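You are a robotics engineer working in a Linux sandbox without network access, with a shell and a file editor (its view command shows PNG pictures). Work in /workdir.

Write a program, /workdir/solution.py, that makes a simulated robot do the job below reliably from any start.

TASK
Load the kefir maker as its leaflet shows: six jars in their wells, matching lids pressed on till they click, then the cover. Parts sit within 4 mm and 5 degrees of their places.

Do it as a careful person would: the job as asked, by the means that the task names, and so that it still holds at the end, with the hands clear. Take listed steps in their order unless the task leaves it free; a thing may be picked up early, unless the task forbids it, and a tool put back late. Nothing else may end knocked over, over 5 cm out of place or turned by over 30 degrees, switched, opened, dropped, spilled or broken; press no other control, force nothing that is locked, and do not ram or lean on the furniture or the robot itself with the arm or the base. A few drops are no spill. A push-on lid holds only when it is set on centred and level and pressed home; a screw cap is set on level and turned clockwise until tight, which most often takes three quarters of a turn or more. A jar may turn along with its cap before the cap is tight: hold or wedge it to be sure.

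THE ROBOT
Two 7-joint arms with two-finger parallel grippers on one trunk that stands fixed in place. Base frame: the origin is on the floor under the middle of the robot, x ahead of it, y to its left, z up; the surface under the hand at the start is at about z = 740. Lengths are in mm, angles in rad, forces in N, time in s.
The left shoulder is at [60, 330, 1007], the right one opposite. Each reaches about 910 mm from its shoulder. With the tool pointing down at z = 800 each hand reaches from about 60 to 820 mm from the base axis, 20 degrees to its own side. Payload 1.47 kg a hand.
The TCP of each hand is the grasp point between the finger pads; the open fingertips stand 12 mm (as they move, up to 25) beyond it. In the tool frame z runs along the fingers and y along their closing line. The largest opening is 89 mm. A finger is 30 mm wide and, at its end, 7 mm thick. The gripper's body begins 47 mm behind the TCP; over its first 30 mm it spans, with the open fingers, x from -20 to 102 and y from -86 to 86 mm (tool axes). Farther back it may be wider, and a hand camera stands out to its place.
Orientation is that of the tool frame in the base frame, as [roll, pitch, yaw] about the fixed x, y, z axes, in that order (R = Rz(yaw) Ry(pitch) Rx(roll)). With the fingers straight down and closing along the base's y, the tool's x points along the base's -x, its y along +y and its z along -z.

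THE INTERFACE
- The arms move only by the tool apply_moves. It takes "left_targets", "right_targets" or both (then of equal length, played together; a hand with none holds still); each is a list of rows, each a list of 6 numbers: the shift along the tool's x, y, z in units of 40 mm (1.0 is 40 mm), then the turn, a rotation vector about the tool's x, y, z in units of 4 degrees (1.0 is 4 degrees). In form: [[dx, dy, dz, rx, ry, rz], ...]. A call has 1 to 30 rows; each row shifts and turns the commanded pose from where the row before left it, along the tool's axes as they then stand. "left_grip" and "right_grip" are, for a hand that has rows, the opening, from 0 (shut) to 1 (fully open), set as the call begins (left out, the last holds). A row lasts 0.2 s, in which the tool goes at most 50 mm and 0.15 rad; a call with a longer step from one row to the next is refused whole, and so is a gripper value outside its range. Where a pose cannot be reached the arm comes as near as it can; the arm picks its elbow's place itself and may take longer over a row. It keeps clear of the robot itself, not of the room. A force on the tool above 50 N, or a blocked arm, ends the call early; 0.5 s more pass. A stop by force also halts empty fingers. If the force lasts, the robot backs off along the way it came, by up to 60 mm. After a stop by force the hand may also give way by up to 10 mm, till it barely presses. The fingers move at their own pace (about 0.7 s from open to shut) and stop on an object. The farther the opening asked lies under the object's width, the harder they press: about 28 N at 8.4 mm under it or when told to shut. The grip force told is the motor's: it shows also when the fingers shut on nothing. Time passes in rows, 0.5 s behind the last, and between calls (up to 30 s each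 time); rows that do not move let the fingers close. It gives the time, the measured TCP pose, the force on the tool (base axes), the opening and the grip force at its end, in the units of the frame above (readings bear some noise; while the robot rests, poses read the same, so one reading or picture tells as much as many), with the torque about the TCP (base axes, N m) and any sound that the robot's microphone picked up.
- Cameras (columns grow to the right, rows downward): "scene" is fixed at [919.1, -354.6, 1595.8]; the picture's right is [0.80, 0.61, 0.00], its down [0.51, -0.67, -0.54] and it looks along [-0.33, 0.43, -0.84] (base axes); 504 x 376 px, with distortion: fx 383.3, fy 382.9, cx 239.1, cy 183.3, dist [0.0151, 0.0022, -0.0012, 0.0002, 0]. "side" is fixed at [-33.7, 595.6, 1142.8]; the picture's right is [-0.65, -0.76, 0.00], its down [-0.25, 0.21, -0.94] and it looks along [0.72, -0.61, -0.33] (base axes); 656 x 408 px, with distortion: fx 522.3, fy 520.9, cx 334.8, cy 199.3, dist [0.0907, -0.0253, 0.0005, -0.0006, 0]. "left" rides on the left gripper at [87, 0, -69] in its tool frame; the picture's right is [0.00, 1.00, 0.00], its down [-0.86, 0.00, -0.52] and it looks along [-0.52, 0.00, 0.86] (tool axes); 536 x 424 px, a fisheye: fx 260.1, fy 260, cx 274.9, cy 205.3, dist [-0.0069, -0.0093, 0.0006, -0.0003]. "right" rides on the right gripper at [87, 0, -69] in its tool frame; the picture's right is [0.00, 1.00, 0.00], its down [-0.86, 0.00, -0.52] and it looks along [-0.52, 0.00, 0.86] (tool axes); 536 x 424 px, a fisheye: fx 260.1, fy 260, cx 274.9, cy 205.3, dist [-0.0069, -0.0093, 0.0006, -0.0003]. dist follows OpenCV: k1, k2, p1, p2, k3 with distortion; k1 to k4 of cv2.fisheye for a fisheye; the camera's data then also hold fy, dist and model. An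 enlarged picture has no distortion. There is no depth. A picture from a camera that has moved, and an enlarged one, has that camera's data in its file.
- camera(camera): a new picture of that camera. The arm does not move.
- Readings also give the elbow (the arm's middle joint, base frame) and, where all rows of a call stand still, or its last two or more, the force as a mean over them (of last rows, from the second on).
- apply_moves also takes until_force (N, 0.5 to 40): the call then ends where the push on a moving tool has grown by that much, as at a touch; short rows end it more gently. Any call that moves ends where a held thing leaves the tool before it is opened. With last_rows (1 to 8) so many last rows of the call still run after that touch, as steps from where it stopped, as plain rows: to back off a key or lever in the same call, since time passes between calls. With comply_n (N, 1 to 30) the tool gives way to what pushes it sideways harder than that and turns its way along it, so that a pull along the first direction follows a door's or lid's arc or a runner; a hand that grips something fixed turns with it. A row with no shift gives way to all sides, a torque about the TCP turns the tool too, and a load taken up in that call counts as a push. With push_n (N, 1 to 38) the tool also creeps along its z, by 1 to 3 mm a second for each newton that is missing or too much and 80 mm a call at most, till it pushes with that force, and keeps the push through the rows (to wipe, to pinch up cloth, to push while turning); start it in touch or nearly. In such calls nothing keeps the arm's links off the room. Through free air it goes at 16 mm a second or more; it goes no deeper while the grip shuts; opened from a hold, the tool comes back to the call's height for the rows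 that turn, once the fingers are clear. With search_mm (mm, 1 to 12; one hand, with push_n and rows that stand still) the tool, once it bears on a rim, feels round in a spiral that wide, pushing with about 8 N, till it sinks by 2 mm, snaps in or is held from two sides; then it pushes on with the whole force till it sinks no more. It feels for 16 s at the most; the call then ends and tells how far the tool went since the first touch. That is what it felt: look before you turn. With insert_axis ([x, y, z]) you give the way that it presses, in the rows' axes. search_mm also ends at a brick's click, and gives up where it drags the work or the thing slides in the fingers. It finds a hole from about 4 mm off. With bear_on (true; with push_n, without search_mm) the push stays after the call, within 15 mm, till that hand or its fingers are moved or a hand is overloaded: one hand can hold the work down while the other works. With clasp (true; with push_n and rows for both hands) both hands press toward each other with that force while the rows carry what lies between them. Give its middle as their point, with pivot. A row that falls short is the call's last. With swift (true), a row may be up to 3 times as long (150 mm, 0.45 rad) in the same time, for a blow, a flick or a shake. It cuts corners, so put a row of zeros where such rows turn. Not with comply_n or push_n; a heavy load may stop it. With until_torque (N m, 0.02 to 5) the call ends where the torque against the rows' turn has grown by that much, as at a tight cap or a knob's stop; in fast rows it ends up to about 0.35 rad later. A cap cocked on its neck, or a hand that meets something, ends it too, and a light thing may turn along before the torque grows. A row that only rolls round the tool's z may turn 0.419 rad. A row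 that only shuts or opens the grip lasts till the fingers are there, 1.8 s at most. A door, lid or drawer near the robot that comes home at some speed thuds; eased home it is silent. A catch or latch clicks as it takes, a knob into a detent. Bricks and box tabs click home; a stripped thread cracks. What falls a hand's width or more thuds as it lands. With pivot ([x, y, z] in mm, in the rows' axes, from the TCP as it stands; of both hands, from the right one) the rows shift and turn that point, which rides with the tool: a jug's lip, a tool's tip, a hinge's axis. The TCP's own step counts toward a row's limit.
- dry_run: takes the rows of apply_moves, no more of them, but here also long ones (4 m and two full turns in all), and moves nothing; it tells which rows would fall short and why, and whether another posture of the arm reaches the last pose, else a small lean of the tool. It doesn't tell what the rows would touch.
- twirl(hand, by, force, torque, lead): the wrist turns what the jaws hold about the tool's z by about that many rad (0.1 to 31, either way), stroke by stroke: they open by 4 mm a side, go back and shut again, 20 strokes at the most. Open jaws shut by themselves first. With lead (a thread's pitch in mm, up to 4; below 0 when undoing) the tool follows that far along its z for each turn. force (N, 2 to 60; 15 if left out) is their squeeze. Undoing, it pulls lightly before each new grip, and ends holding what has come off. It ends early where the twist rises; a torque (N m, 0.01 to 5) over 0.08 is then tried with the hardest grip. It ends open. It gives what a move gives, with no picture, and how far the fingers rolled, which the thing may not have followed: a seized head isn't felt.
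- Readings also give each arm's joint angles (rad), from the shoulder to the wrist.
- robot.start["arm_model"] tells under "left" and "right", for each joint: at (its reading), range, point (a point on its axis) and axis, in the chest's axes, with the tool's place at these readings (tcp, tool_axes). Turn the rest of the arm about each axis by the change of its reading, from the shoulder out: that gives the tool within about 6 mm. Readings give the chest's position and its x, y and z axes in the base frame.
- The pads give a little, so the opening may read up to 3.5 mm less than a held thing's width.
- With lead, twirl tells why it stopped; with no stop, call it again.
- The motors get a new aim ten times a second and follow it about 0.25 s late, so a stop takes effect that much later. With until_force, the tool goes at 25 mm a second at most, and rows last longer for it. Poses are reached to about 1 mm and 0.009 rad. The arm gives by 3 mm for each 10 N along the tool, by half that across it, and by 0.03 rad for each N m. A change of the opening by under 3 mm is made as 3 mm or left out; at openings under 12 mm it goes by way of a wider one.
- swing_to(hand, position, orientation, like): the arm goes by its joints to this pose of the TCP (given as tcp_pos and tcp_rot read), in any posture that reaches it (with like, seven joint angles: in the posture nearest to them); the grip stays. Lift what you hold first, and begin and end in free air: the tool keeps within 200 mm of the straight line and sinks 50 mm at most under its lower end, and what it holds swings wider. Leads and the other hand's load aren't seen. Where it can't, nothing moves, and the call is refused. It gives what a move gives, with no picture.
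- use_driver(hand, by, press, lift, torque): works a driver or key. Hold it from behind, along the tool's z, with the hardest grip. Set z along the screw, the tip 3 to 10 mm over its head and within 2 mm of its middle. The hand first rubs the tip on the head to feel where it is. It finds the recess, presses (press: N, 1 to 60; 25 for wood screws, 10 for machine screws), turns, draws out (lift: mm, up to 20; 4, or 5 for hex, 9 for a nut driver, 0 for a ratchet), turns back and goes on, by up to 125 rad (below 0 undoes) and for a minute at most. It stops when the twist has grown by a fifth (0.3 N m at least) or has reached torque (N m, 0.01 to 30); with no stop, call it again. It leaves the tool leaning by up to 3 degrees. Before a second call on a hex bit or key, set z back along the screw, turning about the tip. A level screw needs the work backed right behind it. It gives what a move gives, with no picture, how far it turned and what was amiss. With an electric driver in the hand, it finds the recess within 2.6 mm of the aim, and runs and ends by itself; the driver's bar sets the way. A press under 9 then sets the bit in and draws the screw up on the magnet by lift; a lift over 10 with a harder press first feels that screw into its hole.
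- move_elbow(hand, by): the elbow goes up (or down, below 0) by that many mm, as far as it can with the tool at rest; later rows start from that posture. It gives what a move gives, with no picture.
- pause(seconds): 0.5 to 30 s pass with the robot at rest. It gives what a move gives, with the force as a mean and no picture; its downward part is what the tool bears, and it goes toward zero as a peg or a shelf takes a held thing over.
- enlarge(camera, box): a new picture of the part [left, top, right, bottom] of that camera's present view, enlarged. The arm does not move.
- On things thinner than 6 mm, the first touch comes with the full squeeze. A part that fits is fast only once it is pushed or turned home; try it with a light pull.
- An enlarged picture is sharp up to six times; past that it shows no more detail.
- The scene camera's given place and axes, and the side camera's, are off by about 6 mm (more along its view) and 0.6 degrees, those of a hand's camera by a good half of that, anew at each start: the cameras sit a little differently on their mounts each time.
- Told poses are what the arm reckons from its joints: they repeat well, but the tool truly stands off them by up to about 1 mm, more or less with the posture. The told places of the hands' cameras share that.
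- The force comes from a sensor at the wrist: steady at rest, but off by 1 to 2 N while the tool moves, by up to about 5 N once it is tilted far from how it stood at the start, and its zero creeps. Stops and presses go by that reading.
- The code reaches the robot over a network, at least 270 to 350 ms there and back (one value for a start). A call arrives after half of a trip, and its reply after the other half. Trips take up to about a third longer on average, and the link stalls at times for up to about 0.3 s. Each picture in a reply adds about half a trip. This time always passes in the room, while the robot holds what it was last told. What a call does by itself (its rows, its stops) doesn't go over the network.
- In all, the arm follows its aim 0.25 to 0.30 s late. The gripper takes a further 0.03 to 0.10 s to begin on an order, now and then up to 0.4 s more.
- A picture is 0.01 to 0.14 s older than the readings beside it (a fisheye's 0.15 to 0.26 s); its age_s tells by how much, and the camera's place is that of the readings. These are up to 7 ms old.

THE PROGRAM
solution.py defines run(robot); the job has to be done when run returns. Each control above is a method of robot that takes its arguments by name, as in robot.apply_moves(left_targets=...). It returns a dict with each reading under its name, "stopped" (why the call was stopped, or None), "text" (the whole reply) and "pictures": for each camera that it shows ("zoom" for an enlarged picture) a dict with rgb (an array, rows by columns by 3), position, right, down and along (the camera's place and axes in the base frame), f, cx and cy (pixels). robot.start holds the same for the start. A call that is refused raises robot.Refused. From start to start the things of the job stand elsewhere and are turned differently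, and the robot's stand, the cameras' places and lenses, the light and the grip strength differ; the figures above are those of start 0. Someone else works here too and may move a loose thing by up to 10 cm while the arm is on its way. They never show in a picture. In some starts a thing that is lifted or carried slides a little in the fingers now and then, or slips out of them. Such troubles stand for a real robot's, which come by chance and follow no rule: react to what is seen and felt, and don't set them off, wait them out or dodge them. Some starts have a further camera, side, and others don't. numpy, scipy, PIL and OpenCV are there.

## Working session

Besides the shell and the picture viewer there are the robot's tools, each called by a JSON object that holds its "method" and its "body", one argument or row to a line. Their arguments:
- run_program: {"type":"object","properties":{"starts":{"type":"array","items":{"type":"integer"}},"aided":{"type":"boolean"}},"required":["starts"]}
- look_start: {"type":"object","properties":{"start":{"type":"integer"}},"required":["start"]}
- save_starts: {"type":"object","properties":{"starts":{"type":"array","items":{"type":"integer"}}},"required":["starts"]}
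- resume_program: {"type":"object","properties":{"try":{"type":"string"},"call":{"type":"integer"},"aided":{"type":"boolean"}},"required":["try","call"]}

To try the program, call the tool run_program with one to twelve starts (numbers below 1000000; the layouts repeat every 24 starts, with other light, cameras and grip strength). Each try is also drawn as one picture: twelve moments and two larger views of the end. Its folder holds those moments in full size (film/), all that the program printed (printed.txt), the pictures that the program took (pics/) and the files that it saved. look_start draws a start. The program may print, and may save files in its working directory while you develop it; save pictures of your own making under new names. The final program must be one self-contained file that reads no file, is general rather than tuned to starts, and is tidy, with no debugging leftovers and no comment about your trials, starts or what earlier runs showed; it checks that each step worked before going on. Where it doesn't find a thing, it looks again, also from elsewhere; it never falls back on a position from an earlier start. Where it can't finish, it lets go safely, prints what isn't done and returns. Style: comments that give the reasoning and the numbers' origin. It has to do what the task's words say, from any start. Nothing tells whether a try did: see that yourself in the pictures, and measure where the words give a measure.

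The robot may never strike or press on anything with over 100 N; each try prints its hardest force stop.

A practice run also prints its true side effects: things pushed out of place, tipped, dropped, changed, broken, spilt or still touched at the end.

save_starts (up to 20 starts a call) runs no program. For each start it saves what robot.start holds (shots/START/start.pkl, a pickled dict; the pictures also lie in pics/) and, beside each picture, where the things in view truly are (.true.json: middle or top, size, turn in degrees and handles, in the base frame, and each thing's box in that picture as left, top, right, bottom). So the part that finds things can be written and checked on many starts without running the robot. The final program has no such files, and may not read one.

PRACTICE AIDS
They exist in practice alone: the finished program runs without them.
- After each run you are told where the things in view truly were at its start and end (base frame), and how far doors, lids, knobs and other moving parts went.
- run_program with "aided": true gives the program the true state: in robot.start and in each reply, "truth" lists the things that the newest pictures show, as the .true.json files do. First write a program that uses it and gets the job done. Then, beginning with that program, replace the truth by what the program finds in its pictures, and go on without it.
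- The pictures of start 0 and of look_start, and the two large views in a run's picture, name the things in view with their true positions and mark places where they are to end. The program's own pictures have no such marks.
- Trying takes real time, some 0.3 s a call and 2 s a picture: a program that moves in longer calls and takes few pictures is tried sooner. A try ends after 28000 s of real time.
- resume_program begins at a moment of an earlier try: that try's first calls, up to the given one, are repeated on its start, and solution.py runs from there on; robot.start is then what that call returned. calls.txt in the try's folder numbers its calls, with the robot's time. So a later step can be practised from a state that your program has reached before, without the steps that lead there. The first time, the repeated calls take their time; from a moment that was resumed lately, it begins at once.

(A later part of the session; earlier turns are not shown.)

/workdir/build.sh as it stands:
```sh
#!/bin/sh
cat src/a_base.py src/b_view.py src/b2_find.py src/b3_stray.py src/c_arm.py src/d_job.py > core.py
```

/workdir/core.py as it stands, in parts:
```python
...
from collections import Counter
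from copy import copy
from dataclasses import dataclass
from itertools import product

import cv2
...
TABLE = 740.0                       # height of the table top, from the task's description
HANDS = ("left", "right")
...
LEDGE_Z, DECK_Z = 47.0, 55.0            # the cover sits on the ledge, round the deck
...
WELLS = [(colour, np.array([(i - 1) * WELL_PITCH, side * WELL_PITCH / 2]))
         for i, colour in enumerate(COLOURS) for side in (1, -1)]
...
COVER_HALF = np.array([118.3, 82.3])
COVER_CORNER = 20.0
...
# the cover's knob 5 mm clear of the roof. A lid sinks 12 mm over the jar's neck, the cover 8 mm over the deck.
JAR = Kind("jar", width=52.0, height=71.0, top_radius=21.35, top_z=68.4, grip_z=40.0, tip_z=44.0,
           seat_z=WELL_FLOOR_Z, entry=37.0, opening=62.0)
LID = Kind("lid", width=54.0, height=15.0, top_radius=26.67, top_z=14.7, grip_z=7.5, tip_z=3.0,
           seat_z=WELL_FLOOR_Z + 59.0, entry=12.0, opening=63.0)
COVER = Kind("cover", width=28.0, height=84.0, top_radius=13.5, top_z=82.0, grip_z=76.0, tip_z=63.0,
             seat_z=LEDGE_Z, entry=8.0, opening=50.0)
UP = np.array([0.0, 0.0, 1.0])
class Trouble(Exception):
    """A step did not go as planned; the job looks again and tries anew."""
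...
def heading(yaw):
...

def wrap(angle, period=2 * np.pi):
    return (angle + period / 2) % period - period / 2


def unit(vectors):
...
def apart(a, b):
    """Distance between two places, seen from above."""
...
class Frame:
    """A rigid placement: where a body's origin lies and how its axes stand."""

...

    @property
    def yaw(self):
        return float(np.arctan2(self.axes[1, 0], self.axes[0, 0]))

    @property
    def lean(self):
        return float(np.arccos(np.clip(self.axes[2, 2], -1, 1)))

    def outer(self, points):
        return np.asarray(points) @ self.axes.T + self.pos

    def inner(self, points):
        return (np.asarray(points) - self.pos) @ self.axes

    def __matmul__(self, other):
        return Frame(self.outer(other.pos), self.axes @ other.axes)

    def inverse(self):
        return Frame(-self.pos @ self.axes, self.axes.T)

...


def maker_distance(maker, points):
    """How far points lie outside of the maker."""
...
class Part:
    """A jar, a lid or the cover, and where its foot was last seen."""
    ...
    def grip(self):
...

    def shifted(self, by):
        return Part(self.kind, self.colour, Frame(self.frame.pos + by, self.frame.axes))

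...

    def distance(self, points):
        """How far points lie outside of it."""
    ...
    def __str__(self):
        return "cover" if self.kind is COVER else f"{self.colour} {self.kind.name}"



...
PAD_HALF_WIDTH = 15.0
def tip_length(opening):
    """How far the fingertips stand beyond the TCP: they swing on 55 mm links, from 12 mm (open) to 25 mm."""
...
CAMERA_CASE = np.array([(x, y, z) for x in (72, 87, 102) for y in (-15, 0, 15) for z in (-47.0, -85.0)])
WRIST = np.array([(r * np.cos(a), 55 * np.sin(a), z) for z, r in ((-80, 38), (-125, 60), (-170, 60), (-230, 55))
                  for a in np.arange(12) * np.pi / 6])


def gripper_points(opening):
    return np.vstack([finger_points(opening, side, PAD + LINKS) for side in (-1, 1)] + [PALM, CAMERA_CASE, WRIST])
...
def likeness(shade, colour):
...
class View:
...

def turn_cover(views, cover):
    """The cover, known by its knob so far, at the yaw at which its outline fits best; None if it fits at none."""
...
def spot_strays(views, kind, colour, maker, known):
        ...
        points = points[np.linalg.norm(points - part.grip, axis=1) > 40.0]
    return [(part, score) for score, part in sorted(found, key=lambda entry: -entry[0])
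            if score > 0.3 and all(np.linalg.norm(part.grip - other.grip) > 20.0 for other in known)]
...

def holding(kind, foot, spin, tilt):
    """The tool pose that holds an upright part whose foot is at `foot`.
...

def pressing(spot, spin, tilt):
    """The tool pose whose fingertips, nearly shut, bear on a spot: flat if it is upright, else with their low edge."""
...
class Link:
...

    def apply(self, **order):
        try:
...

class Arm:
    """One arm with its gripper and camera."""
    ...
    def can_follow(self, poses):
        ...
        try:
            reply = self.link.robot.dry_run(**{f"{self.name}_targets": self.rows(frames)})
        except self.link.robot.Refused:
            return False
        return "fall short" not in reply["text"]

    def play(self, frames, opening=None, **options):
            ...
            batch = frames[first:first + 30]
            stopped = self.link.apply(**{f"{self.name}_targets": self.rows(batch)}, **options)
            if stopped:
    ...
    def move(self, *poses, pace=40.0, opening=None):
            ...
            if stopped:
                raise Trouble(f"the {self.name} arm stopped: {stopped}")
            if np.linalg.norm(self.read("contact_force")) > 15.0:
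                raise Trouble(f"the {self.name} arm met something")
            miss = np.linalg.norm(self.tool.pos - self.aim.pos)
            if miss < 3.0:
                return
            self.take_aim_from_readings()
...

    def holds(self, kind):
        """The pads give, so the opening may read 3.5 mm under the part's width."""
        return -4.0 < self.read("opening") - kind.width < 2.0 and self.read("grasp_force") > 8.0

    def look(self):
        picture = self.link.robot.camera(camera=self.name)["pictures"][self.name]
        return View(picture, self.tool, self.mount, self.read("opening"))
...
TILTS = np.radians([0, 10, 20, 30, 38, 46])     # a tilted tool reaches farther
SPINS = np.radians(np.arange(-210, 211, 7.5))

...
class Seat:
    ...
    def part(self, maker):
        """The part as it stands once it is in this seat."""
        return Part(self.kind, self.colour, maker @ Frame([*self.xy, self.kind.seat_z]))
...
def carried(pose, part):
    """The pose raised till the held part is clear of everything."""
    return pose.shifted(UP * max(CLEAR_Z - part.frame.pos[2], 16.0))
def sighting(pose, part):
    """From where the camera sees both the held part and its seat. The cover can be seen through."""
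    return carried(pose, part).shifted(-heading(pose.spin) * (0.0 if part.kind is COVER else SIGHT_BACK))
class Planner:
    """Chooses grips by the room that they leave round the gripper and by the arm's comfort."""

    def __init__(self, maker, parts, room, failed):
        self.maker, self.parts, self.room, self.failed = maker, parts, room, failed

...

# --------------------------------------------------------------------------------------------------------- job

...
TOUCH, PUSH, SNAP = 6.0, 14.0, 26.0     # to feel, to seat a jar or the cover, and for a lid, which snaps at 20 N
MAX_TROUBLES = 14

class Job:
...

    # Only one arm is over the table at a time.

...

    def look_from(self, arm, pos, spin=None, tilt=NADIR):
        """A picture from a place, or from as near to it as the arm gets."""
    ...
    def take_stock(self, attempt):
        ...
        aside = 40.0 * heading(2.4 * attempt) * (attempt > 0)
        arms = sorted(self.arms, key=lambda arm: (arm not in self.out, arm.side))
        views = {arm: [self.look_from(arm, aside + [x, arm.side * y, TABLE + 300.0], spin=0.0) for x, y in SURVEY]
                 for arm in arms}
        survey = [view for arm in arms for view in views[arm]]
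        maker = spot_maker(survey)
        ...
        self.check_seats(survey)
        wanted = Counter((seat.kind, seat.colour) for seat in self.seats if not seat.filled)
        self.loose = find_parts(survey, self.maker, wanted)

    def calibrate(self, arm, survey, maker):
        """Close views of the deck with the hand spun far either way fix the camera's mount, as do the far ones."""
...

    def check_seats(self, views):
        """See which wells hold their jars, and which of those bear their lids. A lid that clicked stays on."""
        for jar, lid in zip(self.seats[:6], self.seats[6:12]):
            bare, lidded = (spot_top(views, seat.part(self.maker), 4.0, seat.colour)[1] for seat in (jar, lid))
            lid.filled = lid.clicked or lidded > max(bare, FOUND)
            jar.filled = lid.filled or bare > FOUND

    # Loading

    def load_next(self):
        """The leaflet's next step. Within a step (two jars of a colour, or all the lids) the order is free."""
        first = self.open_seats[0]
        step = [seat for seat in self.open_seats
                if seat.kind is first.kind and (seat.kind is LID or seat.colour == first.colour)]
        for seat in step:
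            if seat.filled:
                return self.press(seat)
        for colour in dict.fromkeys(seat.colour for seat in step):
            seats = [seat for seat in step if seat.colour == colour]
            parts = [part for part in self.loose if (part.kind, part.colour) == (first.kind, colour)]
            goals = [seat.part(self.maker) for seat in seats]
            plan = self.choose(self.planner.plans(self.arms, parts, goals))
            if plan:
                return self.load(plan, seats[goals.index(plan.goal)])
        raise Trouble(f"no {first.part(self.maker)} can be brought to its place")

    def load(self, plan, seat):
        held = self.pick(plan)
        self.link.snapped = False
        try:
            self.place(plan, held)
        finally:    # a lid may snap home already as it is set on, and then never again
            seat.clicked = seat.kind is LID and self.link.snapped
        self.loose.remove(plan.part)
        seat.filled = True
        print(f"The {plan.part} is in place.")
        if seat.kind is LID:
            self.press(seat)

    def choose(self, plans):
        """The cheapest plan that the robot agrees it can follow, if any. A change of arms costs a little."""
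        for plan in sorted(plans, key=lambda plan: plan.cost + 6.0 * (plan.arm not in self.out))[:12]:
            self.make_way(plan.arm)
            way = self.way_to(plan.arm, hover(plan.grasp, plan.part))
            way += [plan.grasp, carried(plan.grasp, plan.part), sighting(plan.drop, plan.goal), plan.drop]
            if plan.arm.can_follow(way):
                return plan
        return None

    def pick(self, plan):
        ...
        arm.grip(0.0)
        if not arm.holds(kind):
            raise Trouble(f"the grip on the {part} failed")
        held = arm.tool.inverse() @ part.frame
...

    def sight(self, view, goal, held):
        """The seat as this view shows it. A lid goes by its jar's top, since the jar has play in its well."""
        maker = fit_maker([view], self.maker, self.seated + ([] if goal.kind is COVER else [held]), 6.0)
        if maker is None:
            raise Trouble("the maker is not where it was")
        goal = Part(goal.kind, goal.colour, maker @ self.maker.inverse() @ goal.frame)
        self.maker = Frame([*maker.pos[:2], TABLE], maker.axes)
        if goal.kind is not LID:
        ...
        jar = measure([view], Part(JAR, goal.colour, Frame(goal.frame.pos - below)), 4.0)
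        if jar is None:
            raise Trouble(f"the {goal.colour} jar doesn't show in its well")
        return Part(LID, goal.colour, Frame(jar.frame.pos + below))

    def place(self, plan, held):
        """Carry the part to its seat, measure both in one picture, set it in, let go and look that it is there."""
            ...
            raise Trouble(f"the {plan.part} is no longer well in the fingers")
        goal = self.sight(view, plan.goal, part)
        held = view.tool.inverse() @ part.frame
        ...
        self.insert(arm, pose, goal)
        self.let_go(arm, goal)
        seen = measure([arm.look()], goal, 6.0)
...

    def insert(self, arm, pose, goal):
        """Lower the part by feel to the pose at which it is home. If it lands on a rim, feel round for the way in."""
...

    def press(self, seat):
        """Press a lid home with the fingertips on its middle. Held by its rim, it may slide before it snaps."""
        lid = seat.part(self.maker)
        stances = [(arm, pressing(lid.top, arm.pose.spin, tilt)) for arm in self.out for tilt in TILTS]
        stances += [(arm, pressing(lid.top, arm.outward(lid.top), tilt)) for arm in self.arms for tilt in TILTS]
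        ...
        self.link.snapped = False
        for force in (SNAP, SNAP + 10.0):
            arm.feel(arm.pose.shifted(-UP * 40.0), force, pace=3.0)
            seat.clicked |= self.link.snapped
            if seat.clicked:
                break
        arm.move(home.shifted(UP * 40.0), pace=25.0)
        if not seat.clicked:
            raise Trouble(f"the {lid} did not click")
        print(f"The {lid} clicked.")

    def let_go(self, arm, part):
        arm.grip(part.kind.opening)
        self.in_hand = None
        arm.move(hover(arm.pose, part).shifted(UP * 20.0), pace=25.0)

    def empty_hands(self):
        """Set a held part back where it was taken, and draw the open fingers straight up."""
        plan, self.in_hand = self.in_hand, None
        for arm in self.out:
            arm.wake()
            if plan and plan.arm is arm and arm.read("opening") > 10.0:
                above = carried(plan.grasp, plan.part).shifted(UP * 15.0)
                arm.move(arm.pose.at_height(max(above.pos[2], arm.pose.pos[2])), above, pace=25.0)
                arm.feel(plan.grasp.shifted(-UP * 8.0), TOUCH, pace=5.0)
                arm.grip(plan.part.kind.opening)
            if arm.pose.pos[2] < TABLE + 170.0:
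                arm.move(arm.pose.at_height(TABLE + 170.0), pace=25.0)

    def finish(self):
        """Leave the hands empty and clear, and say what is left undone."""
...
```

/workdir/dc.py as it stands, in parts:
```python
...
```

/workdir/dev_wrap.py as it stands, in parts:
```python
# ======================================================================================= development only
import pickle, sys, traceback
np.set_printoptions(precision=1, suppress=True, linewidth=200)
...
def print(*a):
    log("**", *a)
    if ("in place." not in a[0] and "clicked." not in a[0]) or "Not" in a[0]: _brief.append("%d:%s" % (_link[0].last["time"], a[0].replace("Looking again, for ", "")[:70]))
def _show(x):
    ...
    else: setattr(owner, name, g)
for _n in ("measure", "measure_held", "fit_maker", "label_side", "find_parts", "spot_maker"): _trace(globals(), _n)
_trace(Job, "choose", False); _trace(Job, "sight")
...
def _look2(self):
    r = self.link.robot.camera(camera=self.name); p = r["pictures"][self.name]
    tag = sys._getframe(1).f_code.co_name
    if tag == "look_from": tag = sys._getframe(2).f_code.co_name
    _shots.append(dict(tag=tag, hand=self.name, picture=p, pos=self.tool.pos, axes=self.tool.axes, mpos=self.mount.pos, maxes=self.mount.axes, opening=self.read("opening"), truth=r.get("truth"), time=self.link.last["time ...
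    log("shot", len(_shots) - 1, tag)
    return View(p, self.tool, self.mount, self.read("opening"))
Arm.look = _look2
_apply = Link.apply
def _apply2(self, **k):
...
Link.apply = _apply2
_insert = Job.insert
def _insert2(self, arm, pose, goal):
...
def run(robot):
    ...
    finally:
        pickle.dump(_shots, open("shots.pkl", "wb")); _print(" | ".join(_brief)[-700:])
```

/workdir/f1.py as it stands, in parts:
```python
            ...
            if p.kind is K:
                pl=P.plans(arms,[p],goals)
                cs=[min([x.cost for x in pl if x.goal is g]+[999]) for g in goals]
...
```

```bash
cd /workdir; cat > /tmp/p3.py <<'EOF'
from ed import *
# ---- base
sub('a_base.py','from dataclasses import dataclass\n','from dataclasses import dataclass\nfrom functools import lru_cache\n')
sub('a_base.py','top_z=68.4, grip_z=40.0','top_z=68.4, grip_z=35.5')
between('a_base.py','    def shifted(self, by):\n        return Part','    def distance(self, points):','''    @property
    def bottom(self):
        return float(self.skin()[:, 2].min())

    def shifted(self, by):
        return Part(self.kind, self.colour, Frame(self.frame.pos + by, self.frame.axes))

    def turned_over(self):
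        axes = self.frame.axes * [1, -1, -1]
        return Part(self.kind, self.colour, Frame(self.grip - self.kind.grip_z * axes[:, 2], axes))

    def skin(self):
        """Points round its foot and its top."""
        top = foot = RING * self.kind.width / 2
        if self.kind is COVER:
            foot = np.sign(RING) * [*(COVER_HALF - COVER_CORNER), 0.0] + RING * COVER_CORNER
        return self.frame.outer(np.vstack([foot, top + UP * self.kind.height]))

''')
sub('a_base.py','''def wrap(angle''','''RING = np.array([heading(a) for a in (np.arange(24) + 0.5) * np.pi / 12])


def wrap(angle''')
sub('a_base.py','''        return "cover" if self.kind is COVER else f"{self.colour} {self.kind.name}"

''','''        return "cover" if self.kind is COVER else f"{self.colour} {self.kind.name}"
''')
# ---- view
sub('b_view.py','''WRIST = np.array([(r * np.cos(a), 55 * np.sin(a), z) for z, r in ((-80, 38), (-125, 60), (-170, 60), (-230, 55))
                  for a in np.arange(12) * np.pi / 6])


def gripper_points''','''WRIST = np.vstack([RING[::2] * [half, 55.0, 0.0] + UP * z
                   for z, half in ((-80, 38), (-125, 60), (-170, 60), (-205, 70), (-247, 120))])


@lru_cache
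def gripper_points''')
# ---- stray
between('b3_stray.py','''    return [(part, score) for score, part in sorted(found''',None,'''    return [part for score, part in sorted(found, key=lambda entry: -entry[0]) if score > 0.4 and has_room(part, known)]


def has_room(part, known):
    """A fit that sinks into the table or swallows a known part has taken that part for the lost one."""
    return part.bottom > TABLE - 12.0 and (part.kind is COVER or all(part.distance(other.grip) > 0 for other in known))


def hollow(view, lid):
    """Whether what should be a lid's top is its open side: a bright rim round a shaded wall.

    Measured: the log brightness rises outward by 0.3 or more there, and by 0.13 at most on a closed top.
    """
    shade, clear = view.plan(lid.frame.outer(np.multiply.outer(np.arange(19.0, 28.1, 0.75), RING) + UP * LID.top_z))
    light = shade.mean(axis=-1)
    rises = np.max((light - np.minimum.accumulate(light)) * likeness(shade, lid.colour), axis=0)
    rises = rises[clear.min(axis=0) > 0.99]
    return len(rises) > 6 and np.median(rises) > 0.17


def measure_stray(views, part):
    """Its pose from near views, or None if it isn't there after all."""
    grips = part.grip + 5.0 * np.random.default_rng(0).normal(size=(4000, 3))
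    part, score = settle(views, part.kind, part.colour, SILHOUETTES[part.kind], grips,
                         [(4.0, 300), (2.5, 150), (1.5, 60), (1.2, 30)])
    if score < 0.5:
        return None
    if part.kind is LID:
        if part.grip[2] < TABLE + 18.0 and abs(part.frame.axes[2, 2]) > 0.9:    # a flat lid's low wall tells little
            part = Part(LID, part.colour, Frame([*part.grip[:2], TABLE]))
        view, part = max(product(views, (part, part.turned_over())),
                         key=lambda pair: unit(pair[0].camera.pos - pair[1].grip) @ pair[1].frame.axes[:, 2])
        part = part.turned_over() if hollow(view, part) else part
    return part.shifted(UP * (TABLE - part.bottom)) if part.bottom < TABLE + 6.0 else part
''')
# ---- arm
between('c_arm.py','def holding(','def pressing(','''def gripping(spot, width, spin, tilt):
    """The tool pose that grips a round part on its middle line, with the fingers' lowest corner level with a spot on it.

    That line runs through the pad's middle when the tool is upright, and ever nearer to its lowest corner as it
    tilts, where the pad covers most of it.
    """
    tip = tip_length(width)
    cos, sin = np.cos(tilt), np.sin(tilt)
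    ahead = tip * sin - PAD_HALF_WIDTH * cos * tilt / np.radians(50.0)
    return Pose(spot - ahead * heading(spin) + (tip * cos + PAD_HALF_WIDTH * abs(sin)) * UP, spin, tilt)


def holding(part, spin, tilt):
    """The tool pose that holds an upright part."""
    return gripping(part.frame.outer(UP * part.kind.tip_z), part.kind.width, spin, tilt)


''')
between('c_arm.py','    def apply(self, **order):','class Arm:','''    def ask(self, control, **order):
        try:
            reply = getattr(self.robot, control)(**order)
        except self.robot.Refused as refusal:
            raise Trouble(f"the robot refused: {refusal}") from refusal
        self.snapped |= "snap" in str(reply.get("heard"))
        return reply

    def move(self, control, **order):
        """Returns why the move was stopped, or None."""
        self.last = self.ask(control, **order)
        return self.last["stopped"]


''')
sub('c_arm.py','''            reply = self.link.robot.dry_run(**{f"{self.name}_targets": self.rows(frames)})
        except self.link.robot.Refused:
            return False
        return "fall short" not in reply["text"]
''','''            return "fall short" not in self.link.ask("dry_run", **{f"{self.name}_targets": self.rows(frames)})["text"]
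        except Trouble:
            return False

    def unwind(self):
        """Swing the joints into the plain posture, elbow on top, with the tool staying where it is.

        Left to itself the arm winds up its shoulder from move to move, till its elbow hangs low over the table.
        """
        angles = Rotation.from_matrix(self.aim.axes).as_euler("xyz")
        self.link.move("swing_to", hand=self.name, position=self.aim.pos.tolist(), orientation=angles.tolist(),
                       like=[-self.side * self.outward(self.aim.pos), 0.1, 0.0, 1.8, 0.0, 1.3, 0.0])
        self.take_aim_from_readings()
''')
sub('c_arm.py','''self.link.apply(**{f"{self.name}_targets": self.rows(batch)}, **options)''','''self.link.move("apply_moves", **{f"{self.name}_targets": self.rows(batch)}, **options)''')
sub('c_arm.py','''            raise Trouble(f"the {self.name} arm stopped: {stopped}")
        return bool(stopped)
''','''            raise Trouble(f"the {self.name} arm stopped: {stopped}")
        if not stopped and np.linalg.norm(self.tool.pos - pose.pos) > 8.0:
            self.take_aim_from_readings()
            raise Trouble(f"the {self.name} arm fell short")
        return bool(stopped)
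''')
sub('c_arm.py','''    def holds(self, kind):
        """The pads give, so the opening may read 3.5 mm under the part's width."""
        return -4.0 < self.read("opening") - kind.width < 2.0''','''    def holds(self, width):
        """The pads give, so the opening may read 3.5 mm under the part's width."""
        return -4.0 < self.read("opening") - width < 2.0''')
sub('c_arm.py','''self.link.robot.camera(camera=self.name)["pictures"]''','''self.link.ask("camera", camera=self.name)["pictures"]''')
EOF
python3 /tmp/p3.py
cat > src/d_plan.py <<'EOF'


# ---------------------------------------------------------------------------------------------------- planning

CLEAR_Z = TABLE + 106.0     # whatever travels keeps over this: a lidded jar in its well ends 92 mm up
SIGHT_BACK = 78.0           # so far short of its seat, a held part doesn't hide the seat from the camera
NEAR_X = 320.0              # the table ends not far behind this, so nothing is to be carried nearer
WRIST_RANGE = 2.15          # how far the tool may spin from the outward direction
SPINS = np.radians(np.arange(-210, 211, 7.5))
TILTS = np.radians([0, 10, 20, 30, 38, 46])         # a tilted tool reaches farther
SWINGS = np.radians(np.arange(-40, 71, 10))         # till the camera would meet the table, or else the wrist


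@dataclass(eq=False)
class Seat:
    """A place in the maker for one part. A lid's is done only once it has clicked."""
    kind: Kind
    colour: str
    xy: np.ndarray
    done: bool = False

    def part(self, maker):
        """The part as it stands once it is in this seat."""
        return Part(self.kind, self.colour, maker @ Frame([*self.xy, self.kind.seat_z]))


@dataclass
class Plan:
    """Which arm takes which part where, how it stands at either end, and how wide it opens."""
    cost: float
    arm: Arm
    part: Part
    grasp: Pose
    opening: float
    goal: Part = None
    drop: Pose = None


def hover(pose):
    """The pose raised till the open fingers, which end up to 28 mm under the TCP, are clear of everything."""
    return pose.shifted(UP * max(CLEAR_Z + 30.0 - pose.pos[2], 40.0))


def carried(pose, part):
    """The pose raised till the held part is clear of everything."""
    return pose.shifted(UP * max(CLEAR_Z - part.bottom, 16.0))


def sighting(pose, part):
    """From where the camera sees both the held part and its seat. The cover can be seen through."""
    return carried(pose, part).shifted(-heading(pose.spin) * (0.0 if part.kind is COVER else SIGHT_BACK))


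def cheapest(plans, count=1):
    return sorted((plan for plan in plans if plan.cost < np.inf), key=lambda plan: plan.cost)[:count]


class Planner:
    """Chooses grips by the room that they leave round the gripper and by the arm's comfort.

    A cost of 10 stands for a slight flaw, such as a gap of 8 mm or a tilt of 20 degrees; infinity rules a grip out.
    """

    def __init__(self, maker, parts, room, failed):
        self.maker, self.parts, self.room, self.failed = maker, parts, room, failed

    def strain(self, arm, part, pose, opening, way):
        """The cost of standing at a part in this pose and of passing the poses of that way."""
        twist = abs(pose.spin - arm.outward(pose.pos))
        if twist > WRIST_RANGE:
            return np.inf
        slack = min(map(arm.slack, [pose, hover(pose), way]))
        if slack < 12.0:
            return np.inf
        points = pose.outer(gripper_points(opening))
        to_maker = maker_distance(self.maker, points)
        to_others = [other.distance(points).min() for other in self.parts if 10.0 < apart(other.top, part.top) < 380.0]
        if min(points[:, 2].min() - TABLE, to_maker.min(), part.distance(points).min(), *to_others) < 2.5:
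            return np.inf
        gap = min([14.0, *to_maker[points[:, 2] < TABLE + DECK_Z], *to_others])     # the deck's height is sure
        return 0.3 * (14.0 - gap) ** 2 + 0.2 * max(50.0 - slack, 0.0) + 2.0 * twist

    def grasp(self, arm, part, pose, opening):
        """The first half of a plan. Things that the job doesn't know may stand near, so room that was seen empty
        is preferred; and a grip that came to nothing is not repeated while there is another."""
        cost = self.strain(arm, part, pose, opening, carried(pose, part))
        if cost < np.inf:
            points = pose.outer(gripper_points(opening))
            cost += 60.0 * np.mean(~self.room.empty(points[points[:, 2] < max(TABLE + 130.0, pose.pos[2])]))
            cost += sum(20.0 * np.cos(pose.spin - old.grasp.spin) ** 4 + 8.0 * (old.arm is arm)
                        for old in self.failed if apart(old.part.grip, part.grip) < 25.0)
        return Plan(cost, arm, part, pose, opening)

    def drop(self, arm, goal, pose, opening):
        """The cost of the second half."""
        way = sighting(pose, goal)
        return self.strain(arm, goal, pose, opening, way) + 0.3 * max(NEAR_X - way.pos[0], 0.0)

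    @staticmethod
    def joined(half, cost, goal, drop):
        return replace(half, cost=half.cost + cost + 3.0 * abs(drop.spin - half.grasp.spin), goal=goal, drop=drop)

    def loadings(self, arms, parts, goals):
        """For each arm, tilt, part and goal the best plan; the same tilt at both ends keeps the part upright."""
        plans = []
        for arm, tilt, part in product(arms, TILTS, parts):
            opening = part.kind.opening
            halves = cheapest((self.grasp(arm, part, holding(part, spin, tilt), opening) for spin in SPINS), len(SPINS))
            for goal in goals if halves else []:
                @lru_cache
                def drop_at(spin):
                    drop = holding(goal, spin, tilt)
                    return self.drop(arm, goal, drop, opening) + 30.0 * tilt, goal, drop

                # The cover is the only part whose yaw matters; it fits either way round.
                turns = wrap(goal.frame.yaw - part.frame.yaw, np.pi) + np.pi * np.arange(-1, 2)
                plans += cheapest(self.joined(half, *drop_at(spin)) for half in halves
                                  for spin in (half.grasp.spin + turns if part.kind is COVER else SPINS))
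        return plans

    def seizures(self, arm, part, tilt):
        """The ways to grip a part that lies anyhow. The fingers close along the table: across its axis, so that a
        swing of the hand rights it, or else on its two ends."""
        kind = part.kind
        spots = [part.grip - UP * 12.0, part.grip - UP * 4.5]
        if part.frame.lean < 0.3:
            spots = [part.frame.outer(UP * kind.tip_z)]
        for spin in SPINS:
            askew = abs(part.frame.axes[:, 2] @ heading(spin + np.pi / 2))
            if 0.17 < askew < 0.96:
                continue
            width = kind.width if askew < 0.5 else kind.height
            for (shallow, spot), (tight, spare) in product(enumerate(spots), enumerate((16.0, 8.0))):
                half = self.grasp(arm, part, gripping(spot, width, spin, tilt), width + spare)
                half.cost += 15.0 * shallow + 15.0 * tight + 60.0 * min(askew, 1.0 - askew) + 10.0 * abs(tilt)
                yield half

    def free_spots(self, part):
        """A few places on the table, well apart, with the most room round them."""
        points = grid(WORK_MIDDLE, WORK_HALF, 10.0, TABLE + 8.0)
        taken = np.min([maker_distance(self.maker, points)] + [other.distance(points) for other in self.parts], 0) < 0
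        space = 10.0 * cv2.distanceTransform(np.uint8(self.room.empty(points) & ~taken), cv2.DIST_L2, 5)
        space *= (np.abs(points[..., :2] - [560.0, 0.0]) < [190.0, 350.0]).all(axis=-1)     # where the hands are nimble
        spots = []
        while len(spots) < 6 and space.max() > (145.0 if part.kind is COVER else 55.0):
            spots.append(points[best(space)] - UP * 8.0)
            space *= np.linalg.norm(points - spots[-1], axis=-1) > 70.0
        return spots

    def rescues(self, arms, part):
        """Plans that set a part on a free spot: upright if one swing of the hand gets it so, else on its side, else
        as it lay. An upturned lid takes two."""
        spots, options, plans = self.free_spots(part), [], []
        for arm, tilt in product(arms, SWINGS):
            ways = {}
            for half in cheapest(self.seizures(arm, part, tilt), 1000):
                held = half.grasp.inverse() @ part.frame
                ways.setdefault(tuple(np.round(1.5 * held.axes[:, 2])), (half, held))
            for (half, held), swung in product(ways.values(), SWINGS):
                lean = (Pose(UP, 0.0, swung) @ held).lean
                if lean < 0.35 or abs(lean - np.pi / 2) < 0.3 or lean > 2.9:
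                    options.append((replace(half, cost=half.cost + 80.0 * lean + 10.0 * abs(swung)), held, swung))
        for half, held, swung in sorted(options, key=lambda option: option[0].cost):
            plans += cheapest(self.set_down(half, held, Pose(spot, spin, swung)) for spot in spots for spin in SPINS[::3])
            if len(plans) == MAX_PLANS:
                break
        return plans

    def set_down(self, half, held, pose):
        """The plan that ends with the tool turned as in this pose and the part on the table at the pose's place."""
        goal = Part(half.part.kind, half.part.colour, pose @ held)
        by = pose.pos - [*goal.grip[:2], goal.bottom]
        goal, drop = goal.shifted(by), pose.shifted(by)
        cost = self.drop(half.arm, goal, drop, half.opening) + 0.02 * apart(goal.grip, half.part.grip)
        if cost < np.inf:
            cost += self.grasp(half.arm, goal, drop, half.opening).cost
        return self.joined(half, cost, goal, drop)
EOF
sed -i 's/^from dataclasses import dataclass$/from dataclasses import dataclass, replace/' src/a_base.py
python3 - <<'EOF'
from ed import *
sub('d_plan.py','SPINS = np','MAX_PLANS = 24              # so many are put to the robot before a part is given up\nSPINS = np')
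s=open('src/d_job.py').read(); i=s.index('# ---------------------------------------------------------------------------------------------------------'+' job')
open('src/d_job.py','w').write('\n\n'+s[i:])
EOF
echo '#!/bin/sh
cat src/a_base.py src/b_view.py src/b2_find.py src/b3_stray.py src/c_arm.py src/d_plan.py src/d_job.py > core.py' > build.sh; sh build.sh; python3 -c "import core"
```

```text
(no output)
```

```bash
cd /workdir; cat > /tmp/p4.py <<'EOF'
from ed import *
between('d_job.py','MAX_TROUBLES = 14','    # Only one arm','''MAX_ATTEMPTS = 24


class Job:
    def __init__(self, robot):
        self.link = Link(robot)
        self.arms = [Arm(self.link, name) for name in HANDS]
        self.out = list(self.arms)      # the arms that are over the table
        self.seats = [Seat(kind, colour, xy) for kind in (JAR, LID) for colour, xy in WELLS]
        self.seats.append(Seat(COVER, "green", np.zeros(2)))
        self.maker = self.room = None
        self.loose = []
        self.in_hand = None             # the plan whose part is in the fingers
        self.failed = []                # the plans that came to nothing

    @property
    def open_seats(self):
        return [seat for seat in self.seats if not seat.done]

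    @property
    def seated(self):
        return [seat.part(self.maker) for seat in self.seats if seat.done]

    @property
    def planner(self):
        return Planner(self.maker, self.loose + self.seated, self.room, self.failed)

    def work(self):
        for attempt in range(MAX_ATTEMPTS):
            try:
                self.empty_hands()
                self.take_stock(attempt)
                while self.open_seats:
                    self.load_next()
                return
            except Trouble as trouble:
                print(f"Looking again, for {trouble}.")

''')
sub('d_job.py','''    def look_from(self''','''    def make_ready(self, arm):
        """Begin each errand from the same posture, high over the arm's own side, where the upper arm stands upright."""
        pos = [540.0, arm.side * 280.0, TABLE + 300.0]
        if apart(arm.aim.pos, pos) > 3.0:
            self.go(arm, Pose(pos, arm.outward(pos), 0.0))
            with suppress(Trouble):
                arm.unwind()

    def look_from(self''')
sub('a_base.py','from copy import copy\n','from contextlib import suppress\nfrom copy import copy\n')
between('d_job.py','        arms = sorted(self.arms, key=lambda arm: (arm not in self.out, arm.side))','        survey = [','''        arms, views = sorted(self.arms, key=lambda arm: (arm not in self.out, arm.side)), {}
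        for arm in arms:
            self.make_ready(arm)
            views[arm] = [self.look_from(arm, aside + [x, arm.side * y, TABLE + 300.0], spin=0.0) for x, y in SURVEY]
''')
between('d_job.py','        wanted = Counter(','    def calibrate','''        wanted = Counter((seat.kind, seat.colour) for seat in self.open_seats)
        # A part that has balked twice doesn't stand as it seems to: it counts as fallen.
        self.loose = [part for part in find_parts(survey, self.maker, wanted)
                      if sum(apart(plan.part.grip, part.grip) < 10.0 for plan in self.failed) < 2]
        for kind, colour in wanted - Counter((part.kind, part.colour) for part in self.loose):
            self.fetch_stray(survey, kind, colour)

''')
between('d_job.py','    def check_seats(self','    # Loading','''    def check_seats(self, views):
        """A jar or the cover that was given up may have come to its place all the same."""
        for seat in self.open_seats:
            part = seat.part(self.maker)
            if seat.kind is JAR:
                seat.done = spot_top(views, part, 4.0, seat.colour)[1] > FOUND
            elif self.open_seats == [seat]:
                seat.done = seat.kind is COVER and sits(views, part)

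    # What has fallen

    def fetch_stray(self, survey, kind, colour):
        """Look for a missing part in any pose, from afar and then from four sides, and stand it up on the table."""
        known = self.loose + self.seated
        for guess in spot_strays(survey, kind, colour, self.maker, known)[:3]:
            arm = self.arms[int(guess.grip[1] < 0)]
            self.make_ready(arm)
            over, outward = np.array([*guess.grip[:2], TABLE + 195.0]), arm.outward(guess.grip)
            views = [self.look_from(arm, over + ahead * heading(outward + spin), outward + spin, tilt)
                     for spin, ahead, tilt in ((-1.6, 40.0, 0.0), (0.0, -40.0, NADIR), (0.0, -130.0, 0.8), (1.6, 40.0, 0.0))]
            part = measure_stray(views, guess)
            if part and has_room(part, known):
                self.set_aside(part)

    def set_aside(self, part):
        """Bring a part to a free spot, if a hand can. Then it has to be found anew, for it may tip or roll."""
        plan = self.choose(self.planner.rescues(self.arms, part))
        if plan is None:
            return
        arm = plan.arm
        self.failed.append(plan)
        self.go(arm, hover(plan.grasp), plan.opening)
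        self.seize(plan, leeway=6.0)
        arm.move(carried(plan.grasp, part), carried(plan.drop, plan.goal), plan.drop.shifted(UP * 20.0), pace=25.0)
        arm.feel(plan.drop.shifted(-UP * 15.0), TOUCH, pace=3.0)
        self.let_go(plan)
        raise Trouble(f"the {part} had to be set down anew")

''')
between('d_job.py','    def load_next(self):','    def sight(self','''    def load_next(self):
        """The leaflet's next step. Within a step (two jars of a colour, or all the lids) the order is free."""
        first = self.open_seats[0]
        step = [seat for seat in self.open_seats
                if seat.kind is first.kind and (seat.kind is LID or seat.colour == first.colour)]
        balking = []
        for colour in dict.fromkeys(seat.colour for seat in step):
            seats = [seat for seat in step if seat.colour == colour]
            parts = [part for part in self.loose if (part.kind, part.colour) == (first.kind, colour)]
            goals = [seat.part(self.maker) for seat in seats]
            plan = self.choose(self.planner.loadings(self.arms, parts, goals))
            if plan:
                return self.load(plan, seats[goals.index(plan.goal)])
            balking += parts
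        for part in balking[:1]:    # it is too far off or hemmed in: shift it, or else a neighbour
            for thing in sorted(self.loose, key=lambda thing: thing.distance(part.grip))[:3]:
                self.set_aside(thing)
        raise Trouble(f"no {first.part(self.maker)} can be brought to its place")

    def choose(self, plans):
        """The cheapest plan that the robot agrees it can follow, if any. A change of arms costs a little."""
        for plan in sorted(plans, key=lambda plan: plan.cost + 6.0 * (plan.arm not in self.out))[:MAX_PLANS]:
            self.make_ready(plan.arm)
            way = self.way_to(plan.arm, hover(plan.grasp))
            way += [plan.grasp, carried(plan.grasp, plan.part), sighting(plan.drop, plan.goal), plan.drop]
            if plan.arm.can_follow(way):
                return plan
        return None

    def load(self, plan, seat):
        self.failed.append(plan)    # till it has worked
        held = self.pick(plan)
        self.link.snapped = False
        try:
            self.place(plan, seat, held)
            if seat.kind is LID:
                self.press(plan.goal)
            seat.done = True
        finally:    # a lid may snap home already as it is set on, and then never again
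            seat.done |= seat.kind is LID and self.link.snapped
        self.failed.pop()
        self.loose.remove(plan.part)
        print(f"The {plan.part} is in place.")

    def pick(self, plan):
        """Grip an upright part; returns its frame in the tool's. It is looked for from above, and again between the
        open fingers, for someone may move it meanwhile."""
        arm = plan.arm
        self.go(arm, hover(plan.grasp), plan.opening)
        view = arm.look()
        part = measure([view], plan.part, 12.0)
        if part is None:
            raise Trouble(f"the {plan.part} is not where it was")
        if part.kind is LID and hollow(view, part):
            raise Trouble(f"the {part} lies upside down")
        plan.grasp = holding(part, plan.grasp.spin, plan.grasp.tilt)
        if apart(plan.grasp.pos, arm.aim.pos) > 3.0:
            arm.move(hover(plan.grasp))
        self.descend(plan, leeway=0.0)
        part = measure([arm.look()], part, 5.0)
        if part is None:
            raise Trouble(f"the {plan.part} is not between the fingers")
        self.take_hold(plan)
        held = arm.tool.inverse() @ part.frame
        held.pos[1] = 0.0       # the fingers centre it
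        return held

    def descend(self, plan, leeway):
        """Lower the open fingers by feel. A touch within the leeway is the table's or the deck's."""
        arm = plan.arm
        if arm.feel(plan.grasp, TOUCH, pace=5.0):
            if arm.tool.pos[2] - plan.grasp.pos[2] >= leeway:
                raise Trouble(f"the fingers met something on their way to the {plan.part}")
            arm.move(arm.pose.shifted(UP * 1.5))

    def take_hold(self, plan):
        self.in_hand = plan
        plan.arm.grip(0.0)
        if not plan.arm.holds():
            raise Trouble(f"the grip on the {plan.part} failed")

''')
sub('d_job.py','''        self.seize(plan, leeway=6.0)
''','''        self.descend(plan, leeway=6.0)
        self.take_hold(plan)
''')
between('c_arm.py','    def holds(self','    def look(self','''    def holds(self):
        """The grip force shows also when the fingers have shut on nothing. No part is thinner than 15 mm."""
        return self.read("opening") > 10.0 and self.read("grasp_force") > 8.0

''')
sub('d_job.py','def sight(self, view, goal, held):','def sight(self, view, seat, held):')
sub('d_job.py','self.seated + ([] if goal.kind is COVER else [held]), 6.0)','self.seated + ([] if seat.kind is COVER else [held]), 6.0)')
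sub('d_job.py','''        goal = Part(goal.kind, goal.colour, maker @ self.maker.inverse() @ goal.frame)
''','''        goal = seat.part(maker)
''')
sub('d_job.py','''        if jar is None:
''','''        if jar is None:
            self.seats[self.seats.index(seat) - len(WELLS)].done = False
''')
sub('d_job.py','def place(self, plan, held):','def place(self, plan, seat, held):')
sub('d_job.py','not arm.holds(kind):\n            raise Trouble(f"the {plan.part} is no longer','not arm.holds():\n            raise Trouble(f"the {plan.part} is no longer')
sub('d_job.py','self.sight(view, plan.goal, part)','self.sight(view, seat, part)')
between('d_job.py','        self.let_go(arm, goal)','    def insert(','''        self.let_go(plan)
        if not sits([arm.look()], goal):
            raise Trouble(f"the {goal} doesn't sit right")

''')
sub('b2_find.py','def turn_cover(','''def sits(views, goal):
    """Whether a part is seen in its seat: within the task's 4 mm and 5 degrees, with a margin."""
    seen = measure(views, goal, 6.0)
    return bool(seen) and apart(seen.top, goal.top) < 3.5 and abs(wrap(seen.frame.yaw - goal.frame.yaw)) < 0.06


def turn_cover(''')
sub('d_job.py','    def press(self, seat):','    def press(self, lid):')
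sub('d_job.py','        lid = seat.part(self.maker)\n','')
between('d_job.py','        self.link.snapped = False\n        for force','    def finish(self','''        for force in (SNAP, SNAP + 10.0):
            arm.feel(arm.pose.shifted(-UP * 40.0), force, pace=3.0)
            if self.link.snapped:
                break
        arm.move(home.shifted(UP * 40.0), pace=25.0)
        if not self.link.snapped:
            raise Trouble(f"the {lid} did not click")

    def let_go(self, plan):
        plan.arm.grip(plan.opening)
        self.in_hand = None
        plan.arm.move(hover(plan.arm.pose).shifted(UP * 20.0), pace=25.0)

    def empty_hands(self):
        """Set a held part back where it was taken, and draw the open fingers straight up."""
        for arm in self.out:
            arm.wake()
            plan = self.in_hand
            if plan and plan.arm is arm and arm.holds():
                above = carried(plan.grasp, plan.part).shifted(UP * 15.0)
                with suppress(Trouble):
                    arm.move(arm.pose.at_height(max(above.pos[2], arm.pose.pos[2])), above, pace=25.0)
                arm.feel(arm.pose.at_height(plan.grasp.pos[2] - 8.0), TOUCH, pace=5.0)
                self.let_go(plan)
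            arm.move(arm.pose.at_height(max(arm.pose.pos[2], TABLE + 170.0)), pace=25.0)
        self.in_hand = None

''')
# dev wrapper
sub('dev_wrap.py','''    r = self.link.robot.camera(camera=self.name); p''','''    r = self.link.ask("camera", camera=self.name); p''')
sub('dev_wrap.py','''    if tag == "look_from": tag = sys._getframe(2).f_code.co_name
''','''    if tag == "look_from": tag = sys._getframe(2).f_code.co_name
    if tag == "<listcomp>": tag = sys._getframe(3).f_code.co_name
''')
between('dev_wrap.py','_apply = Link.apply','_insert = ','''_apply = Link.move
_low = [9999.0]
def _apply2(self, control, **k):
    if not _link: _link.append(self)
    r = _apply(self, control, **k); h = "left" if "left_targets" in k else "right"; l = self.last
    if control != "apply_moves": return r
    _low[0] = min(_low[0], l[h + "_elbow"][2])
    if l[h + "_elbow"][2] < 1080: log("LOW ELBOW", h, l[h + "_elbow"], l[h + "_tcp_pos"], np.degrees(l[h + "_joint angles"]))
    if r or l.get("heard") or len(k) > 1 and set(k) - {h + "_targets"} != {h + "_grip"} or k.get(h + "_grip") == 0:
        log("   ", h[0], {a: b for a, b in k.items() if "targets" not in a and a != "insert_axis"}, np.array(l[h + "_tcp_pos"]), "F", l[h + "_contact_force"], "op", l[h + "_opening"], l[h + "_grasp_force"], l.get("heard", ""), (r or "")[:200].replace("\\n", " "))
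    return r
Link.move = _apply2
_can = Arm.can_follow
def _can2(self, poses):
    r = _can(self, poses)
    if not r: log("cannot", self.name, _show(poses[-4:][0]), _show(poses[-1]))
    return r
Arm.can_follow = _can2
''')
sub('dev_wrap.py','"find_parts", "spot_maker")','"find_parts", "spot_maker", "spot_strays", "measure_stray")')
sub('dev_wrap.py','_print(" | ".join(_brief)[-700:])','_print(" | ".join(_brief)[-700:], "| elbow %d" % _low[0])')
sub('dev_wrap.py','''a[0].replace("Looking again, for ", "")[:70]''','''re.sub(r"the (left|right) arm stopped: stopped in row \\d+ \\(\\w+ hand\\): ", "", a[0].replace("Looking again, for ", "")).replace("the ", "")[:44]''')
sub('dev_wrap.py','import pickle, sys, traceback','import pickle, re, sys, traceback')
EOF
python3 /tmp/p4.py; sh build.sh; python3 -m pyflakes core.py 2>&1 | head; sed -i 's/P.plans(arms/P.loadings(arms/' f1.py
cat > e7.py <<'EOF'
from dc import *
from tr import start
import sys
class R: pass
r=R(); r.start=start(0); link=Link(r); arms=[Arm(link,n) for n in HANDS]
sel=[int(a) for a in sys.argv[1:]]
D=np.degrees
for n,c in enumerate(all_cases()):
    if sel and n not in sel: continue
    t=c['truth']; K=c['K']; V=[view(s) for s in c['S']]; cen=np.array(t['centre'])
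    t0=time.time(); C=spot_strays(V[1:7],K,c['colour'],c['maker'],c['known'])
    C.sort(key=lambda p:apart(p.grip,cen)); q=measure_stray(V[7:],C[0]); t1=time.time()
    P=Planner(c['maker'],c['known'],Room(V[1:7]),[]); pl=cheapest(P.rescues(arms,q),99)
    s='%d %s %d cands %d lean %.0f z %.0f | %d plans %.0fs'%(n,c['kind'],t['tilt'],len(C),D(q.frame.lean),q.bottom-TABLE,len(pl),time.time()-t1)
    if pl:
        p=pl[0]; s+=' | %.0f %s op %.0f %.0f/%.0f -> %s %.0f/%.0f lean %.0f'%(p.cost,p.arm.name[0],p.opening,D(p.grasp.spin),D(p.grasp.tilt),p.goal.grip[:2].round(),D(p.drop.spin),D(p.drop.tilt),D(p.goal.frame.lean))
    else: s+=' spots %d'%len(P.free_spots(q))
    print(s,flush=True)
EOF
timeout 570 python3 e7.py
```

```text
python3.13: No module named pyflakes
0 jar 90 cands 3 lean 91 z 0 | 24 plans 2s | 81 r op 68 -68/-10 -> [ 540. -330.] 38/70 lean 11
1 jar 0 cands 4 lean 2 z 56 | 24 plans 3s | 44 r op 68 38/0 -> [380. -60.] 38/0 lean 2
2 jar 90 cands 5 lean 92 z 0 | 24 plans 2s | 165 r op 87 -7/50 -> [ 740. -160.] 15/50 lean 92
3 jar 0 cands 1 lean 1 z 56 | 24 plans 3s | 13 r op 68 68/0 -> [380. -60.] 60/0 lean 1
4 jar 90 cands 2 lean 90 z 0 | 24 plans 2s | 38 r op 68 -53/-30 -> [ 550. -240.] 15/60 lean 1
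5 jar 0 cands 3 lean 2 z 55 | 24 plans 3s | 36 l op 68 -53/20 -> [ 380. -140.] -53/20 lean 2
6 jar 90 cands 4 lean 91 z 0 | 24 plans 2s | 130 r op 68 0/10 -> [ 460. -340.] -7/20 lean 81
7 jar 0 cands 4 lean 1 z 56 | 24 plans 3s | 35 r op 68 53/0 -> [380. -80.] 38/0 lean 1
8 jar 0 cands 2 lean 1 z 56 | 24 plans 2s | 13 r op 68 68/0 -> [ 380. -140.] 38/0 lean 1
9 jar 0 cands 4 lean 1 z 56 | 24 plans 2s | 20 r op 68 -7/0 -> [ 710. -340.] -7/0 lean 1
10 jar 90 cands 1 lean 89 z 0 | 24 plans 2s | 132 l op 87 -82/10 -> [ 380. -120.] -75/0 lean 88
11 jar 90 cands 3 lean 92 z 0 | 24 plans 2s | 141 r op 87 53/0 -> [700. -40.] 38/20 lean 89
12 jar 0 cands 4 lean 2 z 55 | 24 plans 2s | 51 l op 68 -90/0 -> [380. -40.] -53/0 lean 2
13 jar 0 cands 2 lean 2 z 20 | 24 plans 2s | 35 r op 68 68/0 -> [380. -80.] 60/0 lean 2
14 jar 90 cands 3 lean 90 z 0 | 24 plans 2s | 29 l op 68 -30/-40 -> [380. -70.] -53/50 lean 3
15 lid 180 cands 4 lean 180 z 0 | 24 plans 3s | 174 l op 70 -60/60 -> [ 400. -230.] 38/-40 lean 80
16 lid 135 cands 5 lean 137 z 56 | 0 plans 0s spots 6
17 lid 132 cands 4 lean 133 z 57 | 0 plans 0s spots 6
18 lid 180 cands 6 lean 180 z 0 | 24 plans 3s | 163 r op 70 0/60 -> [ 400. -230.] 15/-40 lean 80
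19 lid 51 cands 3 lean 49 z 55 | 0 plans 0s spots 6
20 lid 180 cands 6 lean 180 z 0 | 23 plans 2s | 195 l op 70 7/-30 -> [ 640. -220.] -7/60 lean 90
21 lid 180 cands 1 lean 180 z 0 | 24 plans 2s | 160 r op 70 75/60 -> [ 450. -100.] 60/-40 lean 80
22 cover 3 cands 1 lean 3 z 46 | 24 plans 1s | 76 r op 44 82/0 -> [ 680. -250.] 15/0 lean 3
23 cover 17 cands 1 lean 16 z 0 | 24 plans 1s | 36 l op 44 0/30 -> [440. 210.] -30/50 lean 4
24 cover 35 cands 1 lean 34 z 0 | 0 plans 0s spots 0
25 cover 21 cands 1 lean 20 z 0 | 0 plans 1s spots 0
```

```bash
cd /workdir; cat > e8.py <<'EOF'
from dc import *
ims=[];lab=[]
for n,c in enumerate(all_cases()):
    V=[view(s) for s in c['S']]; cen=np.array(c['truth']['centre'])
    if n in (16,17,19):
        for v in V[7:9]+V[10:]:
            ims.append(cv2.resize(draw(v,k=2,box=(v.project(cen),90)),(260,260))); lab.append(str(n))
    if n in (23,24,25):
        points = grid(WORK_MIDDLE, WORK_HALF, 10.0, TABLE + 8.0); e=Room(V[1:7]).empty(points)
        im=np.dstack([e*255]*3).astype(np.uint8); im[maker_distance(c['maker'],points)<0]=(0,160,0)
        ims.append(cv2.resize(im[::-1,::-1],(260,260),interpolation=cv2.INTER_NEAREST)); lab.append(str(n))
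show(ims,6,labels=lab)
EOF
python3 e8.py
```

```text
(no output)
```

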